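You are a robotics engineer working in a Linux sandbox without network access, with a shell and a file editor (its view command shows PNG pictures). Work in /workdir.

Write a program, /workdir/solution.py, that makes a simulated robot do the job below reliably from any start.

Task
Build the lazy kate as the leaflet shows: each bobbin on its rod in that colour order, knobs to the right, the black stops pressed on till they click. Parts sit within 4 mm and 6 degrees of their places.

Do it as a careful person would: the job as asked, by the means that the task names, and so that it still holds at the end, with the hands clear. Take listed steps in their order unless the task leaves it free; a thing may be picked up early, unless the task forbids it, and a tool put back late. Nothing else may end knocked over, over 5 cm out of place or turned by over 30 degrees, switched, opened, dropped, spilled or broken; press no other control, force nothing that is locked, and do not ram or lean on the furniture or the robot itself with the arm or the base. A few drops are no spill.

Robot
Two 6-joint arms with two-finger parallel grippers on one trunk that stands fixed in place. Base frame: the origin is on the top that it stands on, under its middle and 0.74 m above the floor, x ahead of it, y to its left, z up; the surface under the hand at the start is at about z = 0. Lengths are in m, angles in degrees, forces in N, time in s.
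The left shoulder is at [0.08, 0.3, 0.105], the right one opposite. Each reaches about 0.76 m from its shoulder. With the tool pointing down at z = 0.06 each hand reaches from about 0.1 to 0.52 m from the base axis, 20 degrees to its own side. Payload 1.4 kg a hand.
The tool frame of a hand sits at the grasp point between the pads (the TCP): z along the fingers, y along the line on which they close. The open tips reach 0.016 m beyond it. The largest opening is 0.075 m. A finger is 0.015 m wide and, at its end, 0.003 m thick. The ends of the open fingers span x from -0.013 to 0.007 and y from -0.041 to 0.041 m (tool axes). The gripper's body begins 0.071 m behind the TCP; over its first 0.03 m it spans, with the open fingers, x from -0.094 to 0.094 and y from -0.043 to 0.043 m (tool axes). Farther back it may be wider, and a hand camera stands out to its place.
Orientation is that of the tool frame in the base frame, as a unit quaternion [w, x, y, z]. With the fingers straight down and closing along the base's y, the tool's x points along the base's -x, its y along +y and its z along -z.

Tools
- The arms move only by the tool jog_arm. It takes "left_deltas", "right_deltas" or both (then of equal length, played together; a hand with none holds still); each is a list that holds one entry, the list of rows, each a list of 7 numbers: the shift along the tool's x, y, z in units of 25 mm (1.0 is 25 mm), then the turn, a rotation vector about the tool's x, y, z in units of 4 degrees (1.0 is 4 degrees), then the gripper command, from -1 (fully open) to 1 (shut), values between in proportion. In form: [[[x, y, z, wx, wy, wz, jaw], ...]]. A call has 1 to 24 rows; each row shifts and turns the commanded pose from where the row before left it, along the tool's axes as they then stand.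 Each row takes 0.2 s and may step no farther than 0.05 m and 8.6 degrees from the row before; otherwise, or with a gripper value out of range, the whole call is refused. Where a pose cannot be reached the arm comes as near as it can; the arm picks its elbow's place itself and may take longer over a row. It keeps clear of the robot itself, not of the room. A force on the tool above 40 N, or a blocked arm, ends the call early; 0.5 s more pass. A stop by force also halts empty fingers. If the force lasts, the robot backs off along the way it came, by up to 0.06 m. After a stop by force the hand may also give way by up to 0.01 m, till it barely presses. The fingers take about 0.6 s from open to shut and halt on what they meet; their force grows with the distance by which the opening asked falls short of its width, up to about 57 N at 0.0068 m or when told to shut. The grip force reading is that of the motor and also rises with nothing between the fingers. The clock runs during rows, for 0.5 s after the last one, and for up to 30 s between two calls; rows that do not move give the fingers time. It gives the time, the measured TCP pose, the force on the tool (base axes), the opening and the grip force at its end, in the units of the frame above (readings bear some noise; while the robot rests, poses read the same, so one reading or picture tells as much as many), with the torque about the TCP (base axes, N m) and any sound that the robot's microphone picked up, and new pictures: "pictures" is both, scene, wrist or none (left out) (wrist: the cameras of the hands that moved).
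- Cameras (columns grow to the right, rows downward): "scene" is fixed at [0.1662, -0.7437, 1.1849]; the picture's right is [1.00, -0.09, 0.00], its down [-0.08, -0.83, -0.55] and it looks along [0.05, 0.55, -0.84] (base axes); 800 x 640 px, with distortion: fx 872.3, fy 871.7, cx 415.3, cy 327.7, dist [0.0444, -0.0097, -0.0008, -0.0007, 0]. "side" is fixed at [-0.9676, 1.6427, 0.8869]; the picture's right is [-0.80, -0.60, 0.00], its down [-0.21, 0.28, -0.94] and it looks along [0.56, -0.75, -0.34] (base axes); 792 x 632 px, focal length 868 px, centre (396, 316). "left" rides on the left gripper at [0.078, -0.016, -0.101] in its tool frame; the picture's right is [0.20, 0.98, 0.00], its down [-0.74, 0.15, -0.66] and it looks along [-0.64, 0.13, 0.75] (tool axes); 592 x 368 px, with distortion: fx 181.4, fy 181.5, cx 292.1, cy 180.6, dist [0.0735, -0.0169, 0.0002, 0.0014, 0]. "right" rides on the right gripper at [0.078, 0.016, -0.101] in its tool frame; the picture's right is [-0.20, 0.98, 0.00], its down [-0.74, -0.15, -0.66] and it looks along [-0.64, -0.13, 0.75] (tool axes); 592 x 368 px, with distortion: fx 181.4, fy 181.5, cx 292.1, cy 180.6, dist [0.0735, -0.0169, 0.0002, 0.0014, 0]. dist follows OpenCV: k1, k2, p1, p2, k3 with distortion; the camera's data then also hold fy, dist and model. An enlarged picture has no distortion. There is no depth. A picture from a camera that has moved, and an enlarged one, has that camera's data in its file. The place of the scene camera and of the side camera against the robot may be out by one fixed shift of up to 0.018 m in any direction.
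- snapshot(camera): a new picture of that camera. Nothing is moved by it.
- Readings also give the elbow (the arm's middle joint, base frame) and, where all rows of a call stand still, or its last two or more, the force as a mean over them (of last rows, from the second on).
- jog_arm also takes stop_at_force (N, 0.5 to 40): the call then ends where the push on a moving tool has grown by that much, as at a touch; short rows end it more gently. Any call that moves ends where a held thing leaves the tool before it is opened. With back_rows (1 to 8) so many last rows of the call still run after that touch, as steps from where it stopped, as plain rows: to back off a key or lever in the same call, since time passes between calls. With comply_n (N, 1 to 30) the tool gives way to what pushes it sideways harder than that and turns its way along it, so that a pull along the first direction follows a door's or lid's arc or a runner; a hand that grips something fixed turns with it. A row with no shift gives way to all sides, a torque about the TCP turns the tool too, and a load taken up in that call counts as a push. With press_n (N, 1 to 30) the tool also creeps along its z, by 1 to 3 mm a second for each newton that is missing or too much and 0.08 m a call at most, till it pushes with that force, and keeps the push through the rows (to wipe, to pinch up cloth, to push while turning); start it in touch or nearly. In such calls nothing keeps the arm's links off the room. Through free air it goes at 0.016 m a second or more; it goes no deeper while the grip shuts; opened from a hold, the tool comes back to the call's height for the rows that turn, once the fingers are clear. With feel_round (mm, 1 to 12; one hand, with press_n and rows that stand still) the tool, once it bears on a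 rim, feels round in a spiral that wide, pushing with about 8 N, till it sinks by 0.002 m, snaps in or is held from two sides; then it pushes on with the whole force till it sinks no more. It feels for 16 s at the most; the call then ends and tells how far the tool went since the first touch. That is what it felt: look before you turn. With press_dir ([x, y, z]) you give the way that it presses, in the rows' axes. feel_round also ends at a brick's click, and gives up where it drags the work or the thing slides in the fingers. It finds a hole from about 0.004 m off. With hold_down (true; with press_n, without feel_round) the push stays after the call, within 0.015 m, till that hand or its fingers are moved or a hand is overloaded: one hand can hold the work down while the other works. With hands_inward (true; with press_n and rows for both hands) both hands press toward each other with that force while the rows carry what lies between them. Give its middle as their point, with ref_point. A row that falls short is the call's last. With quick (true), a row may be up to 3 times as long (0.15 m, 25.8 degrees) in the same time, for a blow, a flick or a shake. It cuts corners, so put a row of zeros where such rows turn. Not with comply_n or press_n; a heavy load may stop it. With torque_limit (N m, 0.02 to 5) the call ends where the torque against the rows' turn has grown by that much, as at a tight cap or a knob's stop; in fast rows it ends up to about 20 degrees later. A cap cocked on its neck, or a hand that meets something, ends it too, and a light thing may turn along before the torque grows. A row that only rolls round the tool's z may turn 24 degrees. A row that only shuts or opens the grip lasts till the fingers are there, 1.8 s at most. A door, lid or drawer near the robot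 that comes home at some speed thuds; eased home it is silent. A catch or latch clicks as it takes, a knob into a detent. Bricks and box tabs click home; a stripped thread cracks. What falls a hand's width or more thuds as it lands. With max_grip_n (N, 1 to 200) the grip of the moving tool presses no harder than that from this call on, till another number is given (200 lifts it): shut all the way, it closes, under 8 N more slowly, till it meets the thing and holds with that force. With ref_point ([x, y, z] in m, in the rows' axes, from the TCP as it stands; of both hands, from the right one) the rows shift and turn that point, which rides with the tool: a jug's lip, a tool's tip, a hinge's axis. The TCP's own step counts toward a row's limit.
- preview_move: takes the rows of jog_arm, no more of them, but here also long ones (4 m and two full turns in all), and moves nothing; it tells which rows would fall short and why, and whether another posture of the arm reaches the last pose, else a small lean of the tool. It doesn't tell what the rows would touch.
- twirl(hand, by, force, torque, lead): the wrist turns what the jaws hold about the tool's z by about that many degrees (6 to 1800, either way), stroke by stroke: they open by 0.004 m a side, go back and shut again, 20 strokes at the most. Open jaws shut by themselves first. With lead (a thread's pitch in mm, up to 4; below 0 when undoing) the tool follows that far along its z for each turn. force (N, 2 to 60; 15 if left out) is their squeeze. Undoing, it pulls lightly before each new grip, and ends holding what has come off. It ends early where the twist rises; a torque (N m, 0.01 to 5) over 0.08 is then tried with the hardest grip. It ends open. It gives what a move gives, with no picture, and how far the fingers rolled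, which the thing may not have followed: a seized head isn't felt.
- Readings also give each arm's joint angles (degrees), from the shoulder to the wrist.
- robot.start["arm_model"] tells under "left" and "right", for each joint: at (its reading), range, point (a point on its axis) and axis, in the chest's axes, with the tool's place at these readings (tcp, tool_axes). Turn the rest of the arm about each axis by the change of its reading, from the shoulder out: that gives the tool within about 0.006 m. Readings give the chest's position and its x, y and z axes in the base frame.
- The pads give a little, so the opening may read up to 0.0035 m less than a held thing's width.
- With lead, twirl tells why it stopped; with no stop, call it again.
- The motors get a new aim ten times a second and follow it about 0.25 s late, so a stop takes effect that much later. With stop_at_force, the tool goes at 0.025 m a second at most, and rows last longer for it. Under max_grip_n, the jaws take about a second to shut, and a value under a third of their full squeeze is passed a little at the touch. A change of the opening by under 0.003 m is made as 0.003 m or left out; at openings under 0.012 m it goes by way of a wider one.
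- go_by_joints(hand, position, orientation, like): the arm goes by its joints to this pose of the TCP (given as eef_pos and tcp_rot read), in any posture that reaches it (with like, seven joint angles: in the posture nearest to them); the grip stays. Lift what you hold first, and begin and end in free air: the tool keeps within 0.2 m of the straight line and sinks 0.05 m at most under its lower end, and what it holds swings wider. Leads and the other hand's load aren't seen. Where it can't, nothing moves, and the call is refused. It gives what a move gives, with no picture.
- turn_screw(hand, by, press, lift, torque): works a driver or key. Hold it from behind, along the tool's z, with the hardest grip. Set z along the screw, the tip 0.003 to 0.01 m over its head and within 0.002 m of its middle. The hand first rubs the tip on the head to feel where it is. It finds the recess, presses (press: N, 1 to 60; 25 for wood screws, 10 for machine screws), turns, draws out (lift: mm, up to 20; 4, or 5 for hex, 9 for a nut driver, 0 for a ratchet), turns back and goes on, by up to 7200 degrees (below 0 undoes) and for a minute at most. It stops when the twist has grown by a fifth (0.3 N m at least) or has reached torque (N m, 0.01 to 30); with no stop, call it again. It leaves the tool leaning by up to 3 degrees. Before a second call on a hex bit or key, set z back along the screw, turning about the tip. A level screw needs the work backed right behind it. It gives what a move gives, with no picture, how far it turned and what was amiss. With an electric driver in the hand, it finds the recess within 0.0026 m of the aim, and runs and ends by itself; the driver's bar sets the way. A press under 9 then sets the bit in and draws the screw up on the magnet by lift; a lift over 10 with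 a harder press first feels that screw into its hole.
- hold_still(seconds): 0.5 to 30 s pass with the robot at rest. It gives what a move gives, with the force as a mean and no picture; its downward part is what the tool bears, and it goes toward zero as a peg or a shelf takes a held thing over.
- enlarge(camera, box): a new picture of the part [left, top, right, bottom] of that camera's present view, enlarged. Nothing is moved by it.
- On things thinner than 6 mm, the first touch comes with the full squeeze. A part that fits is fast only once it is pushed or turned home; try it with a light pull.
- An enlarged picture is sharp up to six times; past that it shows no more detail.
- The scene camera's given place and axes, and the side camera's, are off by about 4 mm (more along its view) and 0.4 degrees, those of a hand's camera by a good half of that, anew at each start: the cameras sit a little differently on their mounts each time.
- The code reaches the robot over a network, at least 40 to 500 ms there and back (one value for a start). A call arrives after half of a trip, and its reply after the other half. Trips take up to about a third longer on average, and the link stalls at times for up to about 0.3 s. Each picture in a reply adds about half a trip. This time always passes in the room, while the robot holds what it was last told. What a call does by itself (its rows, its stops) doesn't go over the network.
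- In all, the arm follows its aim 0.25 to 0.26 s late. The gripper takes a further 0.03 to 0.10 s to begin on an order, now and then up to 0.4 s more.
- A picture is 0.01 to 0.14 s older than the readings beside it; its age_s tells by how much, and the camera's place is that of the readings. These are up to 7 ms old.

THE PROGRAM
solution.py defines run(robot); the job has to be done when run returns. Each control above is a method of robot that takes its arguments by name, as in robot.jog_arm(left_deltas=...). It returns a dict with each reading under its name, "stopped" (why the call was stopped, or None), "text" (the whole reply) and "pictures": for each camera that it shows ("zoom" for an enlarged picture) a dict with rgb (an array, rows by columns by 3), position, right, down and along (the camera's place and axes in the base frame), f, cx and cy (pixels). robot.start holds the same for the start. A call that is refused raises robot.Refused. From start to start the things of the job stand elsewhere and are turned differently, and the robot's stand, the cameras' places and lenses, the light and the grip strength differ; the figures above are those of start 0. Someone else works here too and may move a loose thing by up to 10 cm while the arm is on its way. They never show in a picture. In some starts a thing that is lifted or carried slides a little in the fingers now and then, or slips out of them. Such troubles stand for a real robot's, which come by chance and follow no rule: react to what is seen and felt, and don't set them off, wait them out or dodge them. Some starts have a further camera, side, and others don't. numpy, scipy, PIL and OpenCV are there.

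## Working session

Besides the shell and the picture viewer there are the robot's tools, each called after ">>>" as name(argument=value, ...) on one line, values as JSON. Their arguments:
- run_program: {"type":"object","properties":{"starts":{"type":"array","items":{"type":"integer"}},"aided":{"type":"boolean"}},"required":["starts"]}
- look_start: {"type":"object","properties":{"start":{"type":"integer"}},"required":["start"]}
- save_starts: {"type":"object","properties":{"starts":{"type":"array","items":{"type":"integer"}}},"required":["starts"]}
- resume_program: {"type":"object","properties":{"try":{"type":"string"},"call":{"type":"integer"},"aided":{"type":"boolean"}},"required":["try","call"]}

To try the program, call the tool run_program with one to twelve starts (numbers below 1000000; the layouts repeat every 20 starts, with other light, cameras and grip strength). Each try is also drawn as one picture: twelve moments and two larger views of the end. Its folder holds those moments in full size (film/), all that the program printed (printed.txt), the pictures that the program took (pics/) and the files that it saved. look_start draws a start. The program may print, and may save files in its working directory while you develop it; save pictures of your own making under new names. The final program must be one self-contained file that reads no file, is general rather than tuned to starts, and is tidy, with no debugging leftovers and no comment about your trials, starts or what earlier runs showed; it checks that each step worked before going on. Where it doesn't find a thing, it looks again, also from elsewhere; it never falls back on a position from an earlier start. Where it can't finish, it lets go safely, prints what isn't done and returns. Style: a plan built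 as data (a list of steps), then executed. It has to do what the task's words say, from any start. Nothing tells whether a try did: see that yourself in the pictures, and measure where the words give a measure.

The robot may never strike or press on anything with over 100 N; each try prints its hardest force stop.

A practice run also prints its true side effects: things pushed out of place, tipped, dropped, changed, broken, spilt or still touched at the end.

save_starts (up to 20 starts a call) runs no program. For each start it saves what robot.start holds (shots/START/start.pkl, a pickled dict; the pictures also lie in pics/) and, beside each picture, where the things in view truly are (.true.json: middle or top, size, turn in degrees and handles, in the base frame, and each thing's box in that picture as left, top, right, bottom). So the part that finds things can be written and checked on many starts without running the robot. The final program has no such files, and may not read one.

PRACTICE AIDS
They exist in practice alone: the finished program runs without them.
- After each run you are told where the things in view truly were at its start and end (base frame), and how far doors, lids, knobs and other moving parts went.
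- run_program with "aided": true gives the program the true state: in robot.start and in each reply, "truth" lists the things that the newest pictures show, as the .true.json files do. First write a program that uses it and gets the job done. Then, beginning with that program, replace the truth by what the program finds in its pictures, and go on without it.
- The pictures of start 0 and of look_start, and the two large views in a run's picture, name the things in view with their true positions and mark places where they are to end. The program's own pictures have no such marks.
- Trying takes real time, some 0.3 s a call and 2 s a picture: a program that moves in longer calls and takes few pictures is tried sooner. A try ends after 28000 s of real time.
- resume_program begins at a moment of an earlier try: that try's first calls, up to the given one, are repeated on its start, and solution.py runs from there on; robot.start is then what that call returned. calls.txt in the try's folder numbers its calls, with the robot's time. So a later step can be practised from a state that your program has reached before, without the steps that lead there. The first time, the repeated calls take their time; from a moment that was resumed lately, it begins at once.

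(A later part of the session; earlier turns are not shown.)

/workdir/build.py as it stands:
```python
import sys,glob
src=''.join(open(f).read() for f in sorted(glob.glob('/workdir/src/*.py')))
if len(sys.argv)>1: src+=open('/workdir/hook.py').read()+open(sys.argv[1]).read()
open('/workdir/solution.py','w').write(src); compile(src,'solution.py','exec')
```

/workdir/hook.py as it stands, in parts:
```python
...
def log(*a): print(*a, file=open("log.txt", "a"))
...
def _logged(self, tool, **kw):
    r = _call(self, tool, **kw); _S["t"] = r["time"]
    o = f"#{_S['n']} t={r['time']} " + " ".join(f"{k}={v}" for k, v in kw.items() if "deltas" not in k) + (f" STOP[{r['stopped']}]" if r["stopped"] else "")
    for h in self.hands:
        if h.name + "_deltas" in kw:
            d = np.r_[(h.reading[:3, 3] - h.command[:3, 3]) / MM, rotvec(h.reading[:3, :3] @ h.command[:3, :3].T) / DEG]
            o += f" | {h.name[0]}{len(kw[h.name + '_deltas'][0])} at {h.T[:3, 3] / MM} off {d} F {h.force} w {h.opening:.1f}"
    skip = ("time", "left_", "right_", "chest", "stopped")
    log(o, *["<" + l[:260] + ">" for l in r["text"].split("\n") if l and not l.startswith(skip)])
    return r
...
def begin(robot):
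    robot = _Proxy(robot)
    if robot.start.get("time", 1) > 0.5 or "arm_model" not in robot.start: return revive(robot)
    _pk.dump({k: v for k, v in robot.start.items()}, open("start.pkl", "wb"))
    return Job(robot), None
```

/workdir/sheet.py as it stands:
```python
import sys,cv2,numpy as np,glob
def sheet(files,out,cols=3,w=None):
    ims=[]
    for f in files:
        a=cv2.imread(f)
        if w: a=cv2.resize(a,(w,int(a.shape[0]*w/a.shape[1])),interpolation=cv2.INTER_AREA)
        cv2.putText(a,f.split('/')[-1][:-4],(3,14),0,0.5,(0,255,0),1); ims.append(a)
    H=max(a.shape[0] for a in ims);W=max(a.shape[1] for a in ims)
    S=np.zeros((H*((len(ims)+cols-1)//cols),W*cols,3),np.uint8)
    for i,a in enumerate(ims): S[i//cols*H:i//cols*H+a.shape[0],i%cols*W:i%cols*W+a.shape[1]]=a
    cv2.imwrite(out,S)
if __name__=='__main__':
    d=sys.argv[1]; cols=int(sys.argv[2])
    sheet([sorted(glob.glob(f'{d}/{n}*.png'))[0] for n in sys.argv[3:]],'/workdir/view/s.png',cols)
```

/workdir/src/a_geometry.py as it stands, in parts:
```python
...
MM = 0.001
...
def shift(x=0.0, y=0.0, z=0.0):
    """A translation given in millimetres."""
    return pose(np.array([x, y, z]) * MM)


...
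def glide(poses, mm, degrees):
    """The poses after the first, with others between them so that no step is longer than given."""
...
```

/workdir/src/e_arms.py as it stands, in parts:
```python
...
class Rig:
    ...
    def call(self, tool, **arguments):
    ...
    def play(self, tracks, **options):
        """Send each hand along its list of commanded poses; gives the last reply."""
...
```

```bash
cd /workdir; cat runs/006_start4/log.txt; echo; cut -c1-230 runs/006_start13/log.txt | tail -32; head -5 runs/006_start4/calls.txt | cut -c1-200; ls runs/006_start4/fit
```

```text
#0 fit 0.9s surprise 1.6 bas:141/193
#0 fit 2.4s surprise 3.6 bas:274/343 farsto:25/39
#1 t=9.5  | l10 at [339.3  65.  105.4] off [-0.8 -0.   0.3 -0.2  0.1 -0.3] F [ 3.6 -2.   1.4] w 40.0 | r10 at [ 314.9 -286.3  109.4] off [-0.6 -1.4 -0.4 -0.2  0.1  0.4] F [2.3 0.  0.9] w 40.0 <left joints allow a turn about the tool's z of: [160.0, -80.0]> <right joints allow a turn about the tool's z of: [120.0, -130.0]>
#4 fit 1.1s surprise 5.4 bas:518/537 farsto:12/23 rig:26/45
mount [-0.1 -1.1  2.2 -0.2 -0.1  0. ] [ 0.8 -0.6 -1.1  0.2 -0.1 -0. ]
#5 t=14.3  | l14 at [324.6 337.6  99.4] off [-0.3  1.   1.   0.5  0.1  0.1] F [0.4 0.4 2.2] w 30.0 <left joints allow a turn about the tool's z of: [110.0, -130.0]>
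#7 fit 1.0s surprise 3.7 bas:43/44
#8 t=16.9  | l4 at [324.6 336.4  56.6] off [-0.8  1.   1.1  0.4 -0.1 -0.2] F [0.9 0.8 2.4] w 30.0 <left joints allow a turn about the tool's z of: [110.0, -130.0]>
#9 fit 0.5s surprise 1.5 
before [ 0.4  1.1 -1.4 -0.4  0.2  0.2]
#10 t=18.6  | l2 at [324.5 336.4  56. ] off [-1.1  0.8  0.4  0.3  0.  -0.2] F [2.9 1.  2.5] w 11.7 <left joints allow a turn about the tool's z of: [110.0, -130.0]>
#11 t=20.0  | l4 at [325.  336.2  83.8] off [ 0.5 -0.1 -2.1  0.1  0.1  0. ] F [ 0.5  0.2 -3.4] w 11.7 <left joints allow a turn about the tool's z of: [110.0, -130.0]>
#13 fit 0.9s surprise 2.3 bas:34/36 rigboa:235/253
in hand [ 0.2 -1.  -0.4 -2.2 -0.1 -0.1] [0.5 0.1 0.6 0.2 0.3 0.2]
#14 t=25.8  | l21 at [327.2 -51.5  85.7] off [-1.6 -0.5  1.6 -0.1 -0.1 -0. ] F [0.  0.2 0.3] w 11.7 <left joints allow a turn about the tool's z of: [170.0, -60.0]>
=== checkpoint 14 hover t=25.8 real=77
#16 fit 0.9s surprise 5.0 bas:461/516 rigboa:189/317
miss [-1.64, -0.92, 1.01, 0.39, 0.14, 0.05] [0.2, 0.1, 0.31, 0.1, 0.2, 0.08]
#17 t=27.7  | l1 at [328.3 -49.9  79.4] off [-2.   0.4  0.   0.4  0.1  0.1] F [ 0.6 -0.9  0.8] w 11.7 <left joints allow a turn about the tool's z of: [170.0, -60.0]>
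#18 fit 0.1s surprise 2.7 bas:298/330 rigboa:139/176
miss [-0.52, 0.73, -1.62, 0.64, 0.25, -0.06] [0.24, 0.1, 0.29, 0.1, 0.19, 0.08]
#19 t=28.7  | l1 at [328.9 -50.3  78.8] off [-1.6  0.6 -2.   0.5  0.   0.1] F [ 3.5 -4.2  0.1] w 11.7 <left joints allow a turn about the tool's z of: [170.0, -60.0]>
#20 fit 0.1s surprise 2.1 bas:300/328 rigboa:124/176
miss [0.42, 0.5, -2.87, 0.19, -0.09, 0.0] [0.28, 0.1, 0.28, 0.1, 0.19, 0.08]
#21 t=29.6  | l1 at [329.5 -51.8  81.6] off [-0.4 -0.4 -1.6  0.5 -0.2 -0. ] F [-1.9  2.5 -2.6] w 11.7 <left joints allow a turn about the tool's z of: [170.0, -60.0]>
#23 fit 0.3s surprise 2.8 bas:457/506 rigboa:189/307
miss [1.67, -0.85, 0.49, 0.06, -0.29, 0.04] [0.17, 0.09, 0.25, 0.09, 0.15, 0.06]
#24 t=30.9  | l1 at [328.  -49.6  80.8] off [-0.5  0.7 -2.   0.4 -0.2 -0.2] F [ 2.3 -4.8  0.4] w 11.7 <left joints allow a turn about the tool's z of: [170.0, -60.0]>
#25 fit 0.1s surprise 1.2 bas:251/277 rigboa:134/178
miss [-0.2, 0.83, -0.29, 0.03, 0.04, -0.27] [0.25, 0.1, 0.26, 0.09, 0.16, 0.07]
#26 t=31.8  | l1 at [327.7 -51.5  83. ] off [-0.8 -0.1 -0.2  0.2 -0.2 -0.5] F [-2.5  4.3 -1.7] w 11.7 <left joints allow a turn about the tool's z of: [170.0, -60.0]>
#27 fit 0.1s surprise 3.7 bas:309/330 rigboa:149/176
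miss [0.03, -0.61, 1.89, -0.28, -0.03, -0.31] [0.27, 0.09, 0.25, 0.09, 0.16, 0.07]
#28 t=32.8  | l1 at [327.9 -50.5  82.8] off [-0.9 -0.2  1.3 -0.1 -0.1 -0.5] F [ 2.2 -2.4  1.3] w 11.7 <left joints allow a turn about the tool's z of: [170.0, -60.0]>
#30 fit 0.3s surprise 3.1 bas:451/506 rigboa:176/324
miss [-0.13, -0.27, 1.28, -0.41, 0.1, -0.09] [0.16, 0.08, 0.23, 0.08, 0.14, 0.06]
#31 t=34.1  | l1 at [328.1 -50.4  80.5] off [-1.  -0.4  0.3 -0.1 -0.  -0.5] F [-2.1  3.2 -3.5] w 11.7 <left joints allow a turn about the tool's z of: [170.0, -60.0]>
=== checkpoint 31 aligned t=34.1 real=115
#32 t=35.4 stop_at_force=8 pictures=wrist STOP[stopped in row 4 (left hand): the force on the tool changed by as much as was asked; the commanded pose now lies on the row's line, as far along as the tool got] | l6 at [327.6 -49.7  75.8] off [-1.5  0.3 13.6  0.1  0.1 -0.5] F [-4.4  5.2 -3.1] w 11.7 <left joints allow a turn about the tool's z of: [170.0, -60.0]>
#34 fit 0.3s surprise 2.6 bas:436/492 rigboa:140/252
seat [0.42, 0.67, 10.82, -0.05, 0.25, 0.28]
=== checkpoint 34 down t=35.4 real=123

#10 t=20.8  | l2 at [329.2 386.8  54.9] off [-1.7  0.2 -1.   0.1  0.3 -0.1] F [1.9 1.  1.1] w 11.9 <left joints allow a turn about the tool's z of: [100.0, -150.0]>
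#11 t=22.2  | l3 at [328.7 386.8  83.5] off [-0.6  0.2 -1.3  0.1  0.   0. ] F [-0.3 -0.1 -3.2] w 11.9 <left joints allow a turn about the tool's z of: [100.0, -150.0]>
#13 fit 0.9s surprise 2.2 bas:39/42 rigboa:229/250
in hand [ 1.6 -0.9  0.9 -1.3 -0.2 -0.1] [0.7 0.2 0.7 0.2 0.4 0.2]
#14 t=28.5  | l20 at [330.5   0.4  84.7] off [-1.2  0.1  1.5 -0.   0.   0.1] F [-0.2 -0.4  1.1] w 11.9 <left joints allow a turn about the tool's z of: [170.0, -70.0]>
=== checkpoint 14 hover t=28.5 real=82
#16 fit 0.9s surprise 3.1 bas:408/628 rigboa:247/392
miss [-3.24, -1.14, 4.72, 0.21, -0.48, 0.11] [0.25, 0.12, 0.26, 0.1, 0.19, 0.09]
#17 t=31.1  | l1 at [332.6  -0.1  77.9] off [-1.  -0.   0.7  0.   0.1  0.3] F [ 1.9 -3.4 -0.3] w 11.9 <left joints allow a turn about the tool's z of: [170.0, -70.0]>
#18 fit 0.1s surprise 4.8 bas:291/327 rigboa:166/176
miss [0.49, -0.09, -1.75, -0.09, 0.02, 0.12] [0.29, 0.1, 0.27, 0.09, 0.18, 0.08]
#19 t=32.5  | l1 at [332.6   0.1  77.5] off [-0.7 -0.4 -1.1 -0.1  0.2  0.3] F [ 2.1 -1.7 -0.5] w 11.9 <left joints allow a turn about the tool's z of: [170.0, -70.0]>
#20 fit 0.1s surprise 3.7 bas:299/327 rigboa:169/177
miss [0.22, -0.24, -1.69, -0.21, -0.01, 0.07] [0.3, 0.1, 0.26, 0.09, 0.17, 0.07]
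#21 t=33.9  | l1 at [333.2   0.7  80. ] off [-0.1 -0.2 -0.1 -0.2 -0.1  0.1] F [-3.   2.9 -2.1] w 11.9 <left joints allow a turn about the tool's z of: [170.0, -70.0]>
#23 fit 0.3s surprise 2.8 bas:406/626 rigboa:205/383
miss [0.9, 0.0, 1.25, -0.11, -0.27, -0.05] [0.21, 0.1, 0.21, 0.09, 0.15, 0.07]
#24 t=35.8  | l1 at [332.6   0.9  79.6] off [ 0.   0.1  0.4 -0.3  0.   0.2] F [-3.1  2.9 -2. ] w 11.9 <left joints allow a turn about the tool's z of: [170.0, -70.0]>
#25 fit 0.1s surprise 2.5 bas:299/332 rigboa:123/177
miss [0.03, 0.31, 0.79, -0.05, -0.03, -0.06] [0.24, 0.1, 0.23, 0.1, 0.15, 0.07]
#26 t=37.1  | l1 at [331.9   0.3  79.6] off [-0.6 -0.   1.1 -0.3 -0.1 -0.1] F [-0.3  1.1 -0.7] w 11.9 <left joints allow a turn about the tool's z of: [170.0, -70.0]>
#27 fit 0.1s surprise 3.1 bas:295/332 rigboa:125/178
miss [-0.39, 0.25, 0.35, 0.01, -0.02, -0.13] [0.26, 0.1, 0.23, 0.1, 0.15, 0.07]
#28 t=38.5  | l1 at [332.4   1.   79.3] off [-0.7  0.5  1.2 -0.3 -0.  -0.1] F [-1.6  0.4  0.5] w 11.9 <left joints allow a turn about the tool's z of: [170.0, -70.0]>
#30 fit 0.3s surprise 1.6 bas:400/625 rigboa:195/382
miss [-0.22, 0.28, 0.27, -0.03, -0.06, -0.1] [0.2, 0.1, 0.2, 0.1, 0.14, 0.07]
#31 t=40.4  | l1 at [332.4   0.9  79.1] off [-1.   0.8  1.4 -0.3 -0.1 -0.2] F [-1.4  0.8  0. ] w 11.9 <left joints allow a turn about the tool's z of: [170.0, -70.0]>
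=== checkpoint 31 aligned t=40.4 real=126
#32 t=41.9 stop_at_force=8 pictures=wrist STOP[stopped in row 4 (left hand): the force on the tool changed by as much as was asked; the commanded pose now lies on the row's line, as far along as the tool got] | l6 at [331.9   1.6 
#34 fit 0.9s surprise 4.6 bas:388/615 rigboa:237/377
seat [-0.92, 0.34, 11.67, -0.97, 0.03, 0.01]
=== checkpoint 34 down t=41.9 real=137
1 9.5 s jog_arm
2 9.6 s snapshot
3 9.7 s enlarge
4 9.8 s snapshot
5 14.3 s jog_arm
000_0scene.png
000_1left.png
000_2right.png
004_0left.png
004_1left.png
004_2right.png
007_0left.png
007_1left.png
009_0left.png
013_0left.png
013_1left.png
016_0left.png
016_1scene.png
018_0left.png
020_0left.png
023_0left.png
023_1scene.png
025_0left.png
027_0left.png
030_0left.png
030_1scene.png
034_0left.png
034_1scene.png
```

```bash
cd /workdir; python3 sheet.py runs/006_start4/fit 2 013_1 030_0 030_1 034_1
```

```text
(no output)
```

View /workdir/view/s.png

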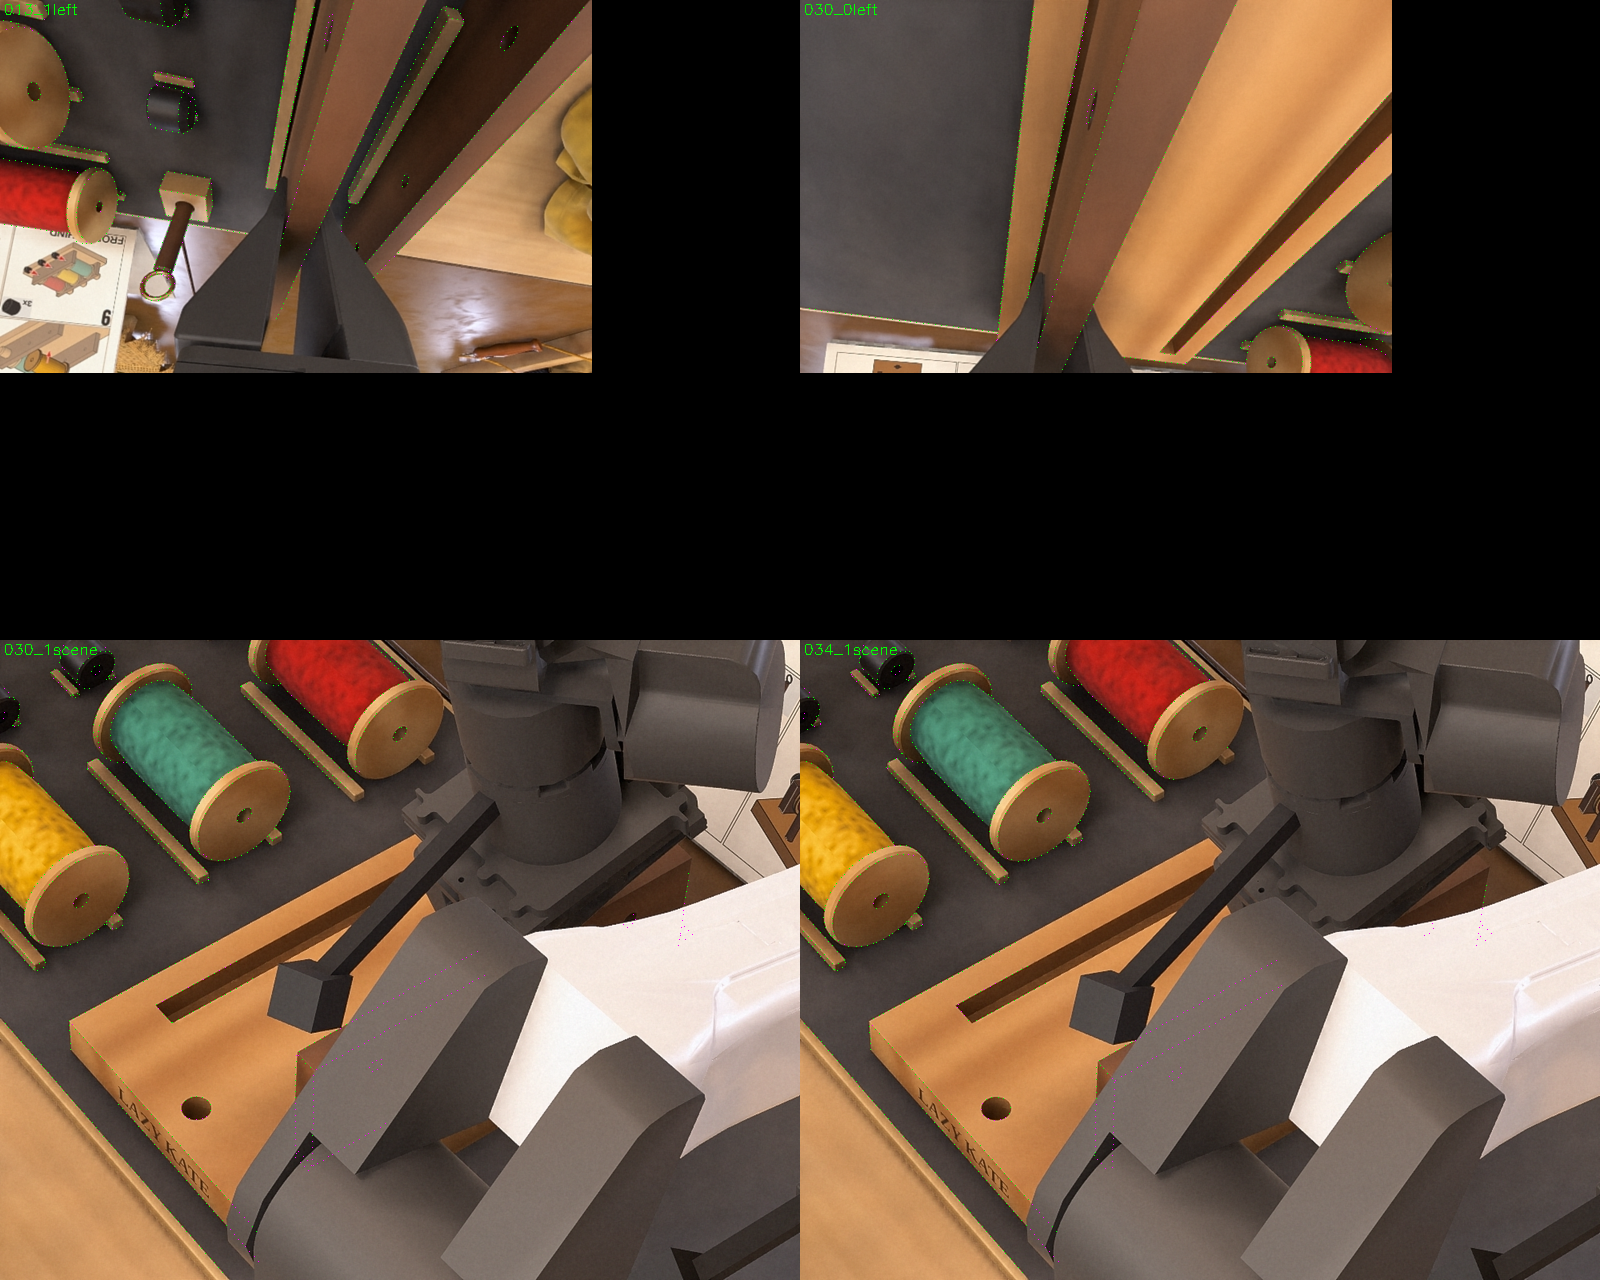

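```bash
cd /workdir; sed -i 's/skip = ("time", "left_", "right_", "chest", "stopped")/skip = ("time", "left_", "right_", "chest", "stopped", "left joints", "right joints")/; s/f" STOP\[{r\[.stopped.\]}\]"/f" STOP[{r['"'"'stopped'"'"'][:150]}]"/' hook.py; echo "006_start4 31" > resume.txt; cat > x2.py <<'E'
def run(robot):
    j, tag = begin(robot); L, R, w = j.left, j.right, j.world; B = j.base; b = L.held
    C = shift(z=8) @ L.command
    j.play({L: [C]})
    log("zero rows")
    for k in range(5): j.play({L: [C]})
    log("long zero rows")
    for k in range(3): j.play({L: [C] * 8})
    log("hold")
    for k in range(3):
        j.call("hold_still", seconds=1.5); log((L.reading[:3, 3] - C[:3, 3]) / MM)
    log("from above slowly")
    for k in range(4):
        j.play({L: [shift(z=8) @ C] + glide([shift(z=8) @ C, C], 1, 1)})
    log("from the side slowly")
    for k in range(4):
        j.play({L: [shift(y=6) @ C] + glide([shift(y=6) @ C, C], 1, 1)})
    log("dither")
    for k in range(4):
        j.play({L: [shift(*(np.array([1, 1, 1]) * a)) @ C for a in (2, -2, 1.5, -1.5, 1, -1, 0.5, -0.5, 0)]})
    log("small steps y")
    for k in range(8):
        j.play({L: [shift(y=0.3 * (k + 1)) @ C]})
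    log("press")
    C = shift(y=15, z=-10) @ C
    j.play({L: [C]})
    for k in range(8):
        j.play({L: [shift(z=-2 * (k + 1)) @ C] * 3})
    log("stay")
    for k in range(3): j.play({L: [L.command] * 3})
    log("slide")
    C = L.command
    for k in range(6): j.play({L: [shift(y=-1 * (k + 1)) @ C] * 2})
    j.play({L: [shift(z=25) @ L.command] * 2})
E
python3 build.py x2.py
```

```text
(no output)
```

>>> resume_program(try="006_start4", call=31)

```text
start 4: the program ran to its end; ended at 105 s after 51 calls; force stops 0; side effects: kate side is still touched; picture: runs/007_start4/film.png
truly, at the start (base frame, m): kate side board middle [0.317, 0.34, 0.039], turned -90.0 degrees; kate side board middle [0.317, 0.4, 0.039], turned -90.0 degrees; red plying bobbin middle [0.411, 0.17, 0.035], turned 0.0 degrees; bobbin rod middle [0.242, -0.308, 0.027], turned -178.0 degrees; yellow plying bobbin middle [0.231, 0.17, 0.035], turned 0.0 degrees; bobbin rod middle [0.317, -0.308, 0.027], turned -178.0 degrees; teal plying bobbin middle [0.321, 0.17, 0.035], turned 0.0 degrees; bobbin rod middle [0.392, -0.308, 0.027], turned -178.0 degrees; yarn guide post middle [0.407, 0.27, 0.054], turned -90.0 degrees; rod stop middle [0.219, 0.27, 0.019], turned 0.0 degrees; rod stop middle [0.274, 0.27, 0.019], turned 0.0 degrees; rod stop middle [0.329, 0.27, 0.019], turned 0.0 degrees; cream napkin middle [0.327, -0.542, 0.022], its own corners [[0.408, -0.472, 0.001], [0.369, -0.593, 0.001], [0.342, -0.657, 0.001], [0.297, -0.487, 0.045]], 24% lying open; yellow t-shirt middle [0.286, 0.58, 0.032], its own corners (two of the hem, then the upper outer ends) [[0.29, 0.501, 0.001], [0.282, 0.573, 0.001], [0.384, 0.629, 0.001], [0.209, 0.525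, 0.001]], the middle of its top edge [0.308, 0.664, 0.005], 20% lying open; lazy kate base middle [0.315, 0.005, 0.018], turned -90.0 degrees; lazy kate kit board middle [0.317, 0.005, 0.014], turned -90.0 degrees
truly, at the end (base frame, m): kate side board middle [0.33, -0.035, 0.07], turned -90.0 degrees; kate side board middle [0.317, 0.4, 0.039], turned -90.0 degrees; red plying bobbin middle [0.411, 0.17, 0.035], turned 0.0 degrees; bobbin rod middle [0.24, -0.308, 0.027], turned 179.0 degrees; yellow plying bobbin middle [0.231, 0.17, 0.035], turned 0.0 degrees; bobbin rod middle [0.316, -0.308, 0.027], turned 179.0 degrees; teal plying bobbin middle [0.321, 0.17, 0.035], turned 0.0 degrees; bobbin rod middle [0.391, -0.308, 0.027], turned 179.0 degrees; yarn guide post middle [0.407, 0.27, 0.054], turned -90.0 degrees; rod stop middle [0.219, 0.27, 0.019], turned 0.0 degrees; rod stop middle [0.274, 0.27, 0.019], turned 0.0 degrees; rod stop middle [0.329, 0.27, 0.019], turned 0.0 degrees; lazy kate base middle [0.315, 0.005, 0.018], turned -90.0 degrees; lazy kate kit board middle [0.317, 0.005, 0.014], turned -90.0 degrees; lazy kate leaflet middle [0.596, 0.006, 0.133], turned -87.0 degrees; cream napkin middle [0.327, -0.542, 0.022], its own corners [[0.408, -0.472, 0.001], [0.369, -0.593, 0.001], [0.342, -0.657, 0.001], [0.297, -0.487, 0.045]], 24% lying open
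```

```bash
cd /workdir; cat runs/007_start4/log.txt
```

```text
#32 t=34.9  | l1 at [328.3 -50.6  87.9] off [-0.8 -0.6 -0.4 -0.1 -0.  -0.5] F [-3.3  5.6 -3.2] w 11.7
zero rows
#33 t=35.7  | l1 at [328.3 -50.6  87.9] off [-0.8 -0.6 -0.4 -0.1 -0.  -0.4] F [-1.6  3.  -3. ] w 11.7
#34 t=36.4  | l1 at [328.3 -50.7  87.9] off [-0.8 -0.7 -0.4 -0.1 -0.  -0.4] F [-2.6  3.2 -1.8] w 11.7
#35 t=37.2  | l1 at [328.3 -50.7  87.9] off [-0.8 -0.7 -0.4 -0.1 -0.  -0.4] F [-2.1  2.6 -2.1] w 11.7
#36 t=38.0  | l1 at [328.4 -50.7  88. ] off [-0.7 -0.7 -0.3 -0.1 -0.  -0.4] F [-2.5  3.3 -2.8] w 11.7
#37 t=38.8  | l1 at [328.4 -50.7  88. ] off [-0.7 -0.7 -0.3 -0.1 -0.  -0.4] F [-1.7  2.3 -1.3] w 11.7
long zero rows
#38 t=40.9  | l8 at [328.4 -50.7  88. ] off [-0.7 -0.7 -0.3 -0.2 -0.1 -0.4] F [-1.8  3.4 -1.8] w 11.7
#39 t=43.1  | l8 at [328.4 -50.8  88. ] off [-0.7 -0.8 -0.3 -0.2 -0.1 -0.4] F [-0.7  2.  -1.6] w 11.7
#40 t=45.2  | l8 at [328.4 -50.8  88. ] off [-0.7 -0.8 -0.3 -0.2 -0.1 -0.4] F [-2.1  1.5 -1.3] w 11.7
hold
#41 t=47.3 seconds=1.5
[-0.6 -0.8 -0.3]
#42 t=49.4 seconds=1.5
[-0.6 -0.8 -0.3]
#43 t=51.4 seconds=1.5
[-0.6 -0.8 -0.3]
from above slowly
#44 t=53.8  | l9 at [328.  -49.7  88.1] off [-1.1  0.3 -0.2  0.3  0.2 -0.3] F [ 0.7 -0.3  0.9] w 11.7
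#45 t=56.1  | l9 at [328.  -49.9  87.7] off [-1.1  0.1 -0.6  0.3  0.2 -0.3] F [-0.6  2.5 -0.3] w 11.7
#46 t=58.5  | l9 at [329.2 -50.5  87.7] off [ 0.1 -0.5 -0.6  0.2  0.1 -0.4] F [ 0.9 -0.1  0.6] w 11.7
#47 t=60.9  | l9 at [329.5 -50.4  87.1] off [ 0.4 -0.4 -1.2  0.4  0.2 -0.2] F [-1.5  1.9 -0.6] w 11.7
from the side slowly
#48 t=62.9  | l7 at [329.9 -51.9  87.4] off [ 0.8 -1.8 -1.  -0.2 -0.1 -0.3] F [-4.   6.8 -2.3] w 11.7
#49 t=64.8  | l7 at [330.4 -51.2  87.9] off [ 1.3 -1.1 -0.5 -0.2 -0.1 -0.2] F [-3.2  4.3 -2.5] w 11.7
#50 t=66.8  | l7 at [330.2 -50.9  88.2] off [ 1.1 -0.8 -0.2 -0.2 -0.1 -0.3] F [-2.8  4.8 -3. ] w 11.7
#51 t=68.8  | l7 at [330.4 -51.1  88.4] off [ 1.3 -1.  -0.  -0.2 -0.1 -0.3] F [-2.7  3.7 -2.4] w 11.7
dither
#52 t=71.2  | l9 at [329.5 -51.6  88.3] off [ 0.4 -1.5 -0.1  0.  -0.  -0.3] F [ 0.9 -1.   0.8] w 11.7
#53 t=73.5  | l9 at [329.6 -51.6  87.7] off [ 0.5 -1.5 -0.7  0.  -0.  -0.3] F [-0.3  1.8 -0.6] w 11.7
#54 t=75.9  | l9 at [329.8 -52.1  87.9] off [ 0.7 -2.  -0.5  0.  -0.  -0.2] F [ 0.7 -1.9 -0.2] w 11.7
#55 t=78.3  | l9 at [329.3 -52.   87.6] off [ 0.2 -1.9 -0.8  0.  -0.  -0.2] F [ 1.8 -1.6  0.1] w 11.7
small steps y
#56 t=79.0  | l1 at [329.8 -51.7  87.4] off [ 0.7 -1.9 -1.   0.   0.1 -0. ] F [-1.1  1.5 -1.2] w 11.7
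#57 t=79.8  | l1 at [329.1 -50.6  86.2] off [ 0.  -1.1 -2.2  0.2  0.2 -0.1] F [ 1.6 -2.9  0.1] w 11.7
#58 t=80.6  | l1 at [329.1 -50.6  86.2] off [ 0.  -1.4 -2.2  0.2  0.2 -0.1] F [ 2.3 -3.1  0.1] w 11.7
#59 t=81.3  | l1 at [329.1 -50.5  86.1] off [ 0.  -1.6 -2.3  0.2  0.2 -0.1] F [ 1.3 -3.2  0. ] w 11.7
#60 t=82.1  | l1 at [329.4 -50.3  86.3] off [ 0.3 -1.7 -2.1  0.2  0.2 -0. ] F [ 0.5 -2.4 -0.1] w 11.7
#61 t=82.9  | l1 at [329.4 -50.3  86.3] off [ 0.3 -2.  -2.1  0.2  0.2 -0. ] F [ 1.7 -2.6 -0.4] w 11.7
#62 t=83.7  | l1 at [329.  -49.1  85.5] off [-0.2 -1.1 -2.9  0.3  0.3  0. ] F [ 2.3 -3.9  0. ] w 11.7
#63 t=84.4  | l1 at [329.  -49.1  85.6] off [-0.2 -1.4 -2.8  0.3  0.3  0. ] F [ 2.5 -4.5  0.7] w 11.7
press
#64 t=85.2  | l1 at [329.5 -37.2  76.9] off [-0.1 -2.  -1.9  0.1  0.1  0.2] F [ 5.  -4.7  2.5] w 11.7
#65 t=86.3  | l3 at [329.3 -37.1  76.4] off [-0.3 -1.9 -0.5 -0.   0.1  0.1] F [ 2.7 -5.   4.6] w 11.7
#66 t=87.5  | l3 at [329.3 -37.   76.2] off [-0.3 -1.8  1.3 -0.   0.1  0.1] F [ 2.4 -3.7  5.6] w 11.7
#67 t=88.7  | l3 at [329.1 -36.7  75.7] off [-0.5 -1.5  2.8 -0.1 -0.   0.1] F [ 1.7 -4.3  8.5] w 11.7
#68 t=89.9  | l3 at [329.1 -36.6  75.4] off [-0.5 -1.4  4.4 -0.3 -0.1  0.2] F [ 1.6 -4.  10.9] w 11.7
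#69 t=91.0  | l3 at [329.1 -37.   75. ] off [-0.5 -1.7  6.  -0.4 -0.1  0.1] F [ 0.7 -2.5 13.3] w 11.7
#70 t=92.2  | l3 at [329.1 -36.9  74.6] off [-0.5 -1.6  7.6 -0.5 -0.3  0.1] F [ 0.6 -3.  15. ] w 11.7
#71 t=93.4  | l3 at [329.2 -36.6  74. ] off [-0.4 -1.3  8.9 -0.6 -0.3  0.1] F [ 1.2 -1.7 18.2] w 11.7
#72 t=94.5  | l3 at [329.2 -36.6  73.7] off [-0.4 -1.3 10.6 -0.6 -0.4  0.1] F [ 0.1 -1.1 19.8] w 11.7
stay
#73 t=95.7  | l3 at [329.2 -36.6  73.7] off [-0.4 -1.3 10.6 -0.6 -0.4  0.1] F [-0.2 -1.1 19.8] w 11.7
#74 t=96.9  | l3 at [329.2 -36.7  73.7] off [-0.4 -1.4 10.6 -0.6 -0.4  0.1] F [ 0.9 -0.7 19.3] w 11.7
#75 t=98.0  | l3 at [329.3 -36.7  73.7] off [-0.3 -1.4 10.6 -0.6 -0.4  0.1] F [-0.4 -0.7 19.2] w 11.7
slide
#76 t=99.0  | l2 at [329.3 -36.8  73.7] off [-0.3 -0.5 10.6 -0.6 -0.4  0.1] F [-0.3  0.  19.7] w 11.7
#77 t=100.0  | l2 at [329.2 -37.3  73.8] off [-0.4  0.  10.7 -0.5 -0.4  0. ] F [-3.2  3.4 17.1] w 11.7
#78 t=100.9  | l2 at [328.8 -38.1  73.7] off [-0.8  0.2 10.6 -0.3 -0.4 -0.1] F [-2.8  3.8 17.7] w 11.7
#79 t=101.9  | l2 at [328.9 -38.5  73.7] off [-0.7  0.8 10.7 -0.1 -0.4 -0.1] F [-2.7  3.5 18.4] w 11.7
#80 t=102.9  | l2 at [328.6 -38.6  73.7] off [-0.9  1.7 10.7 -0.1 -0.4 -0.2] F [-3.4  3.2 17.4] w 11.7
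#81 t=103.8  | l2 at [328.3 -39.4  73.7] off [-1.2  1.9 10.7  0.1 -0.4 -0.3] F [-3.1  3.  17.2] w 11.7
#82 t=104.8  | l2 at [330.5 -41.9  87.7] off [ 1.1 -0.6 -0.4  0.1 -0.3 -0.3] F [-2.4  4.3 -3. ] w 11.7
```

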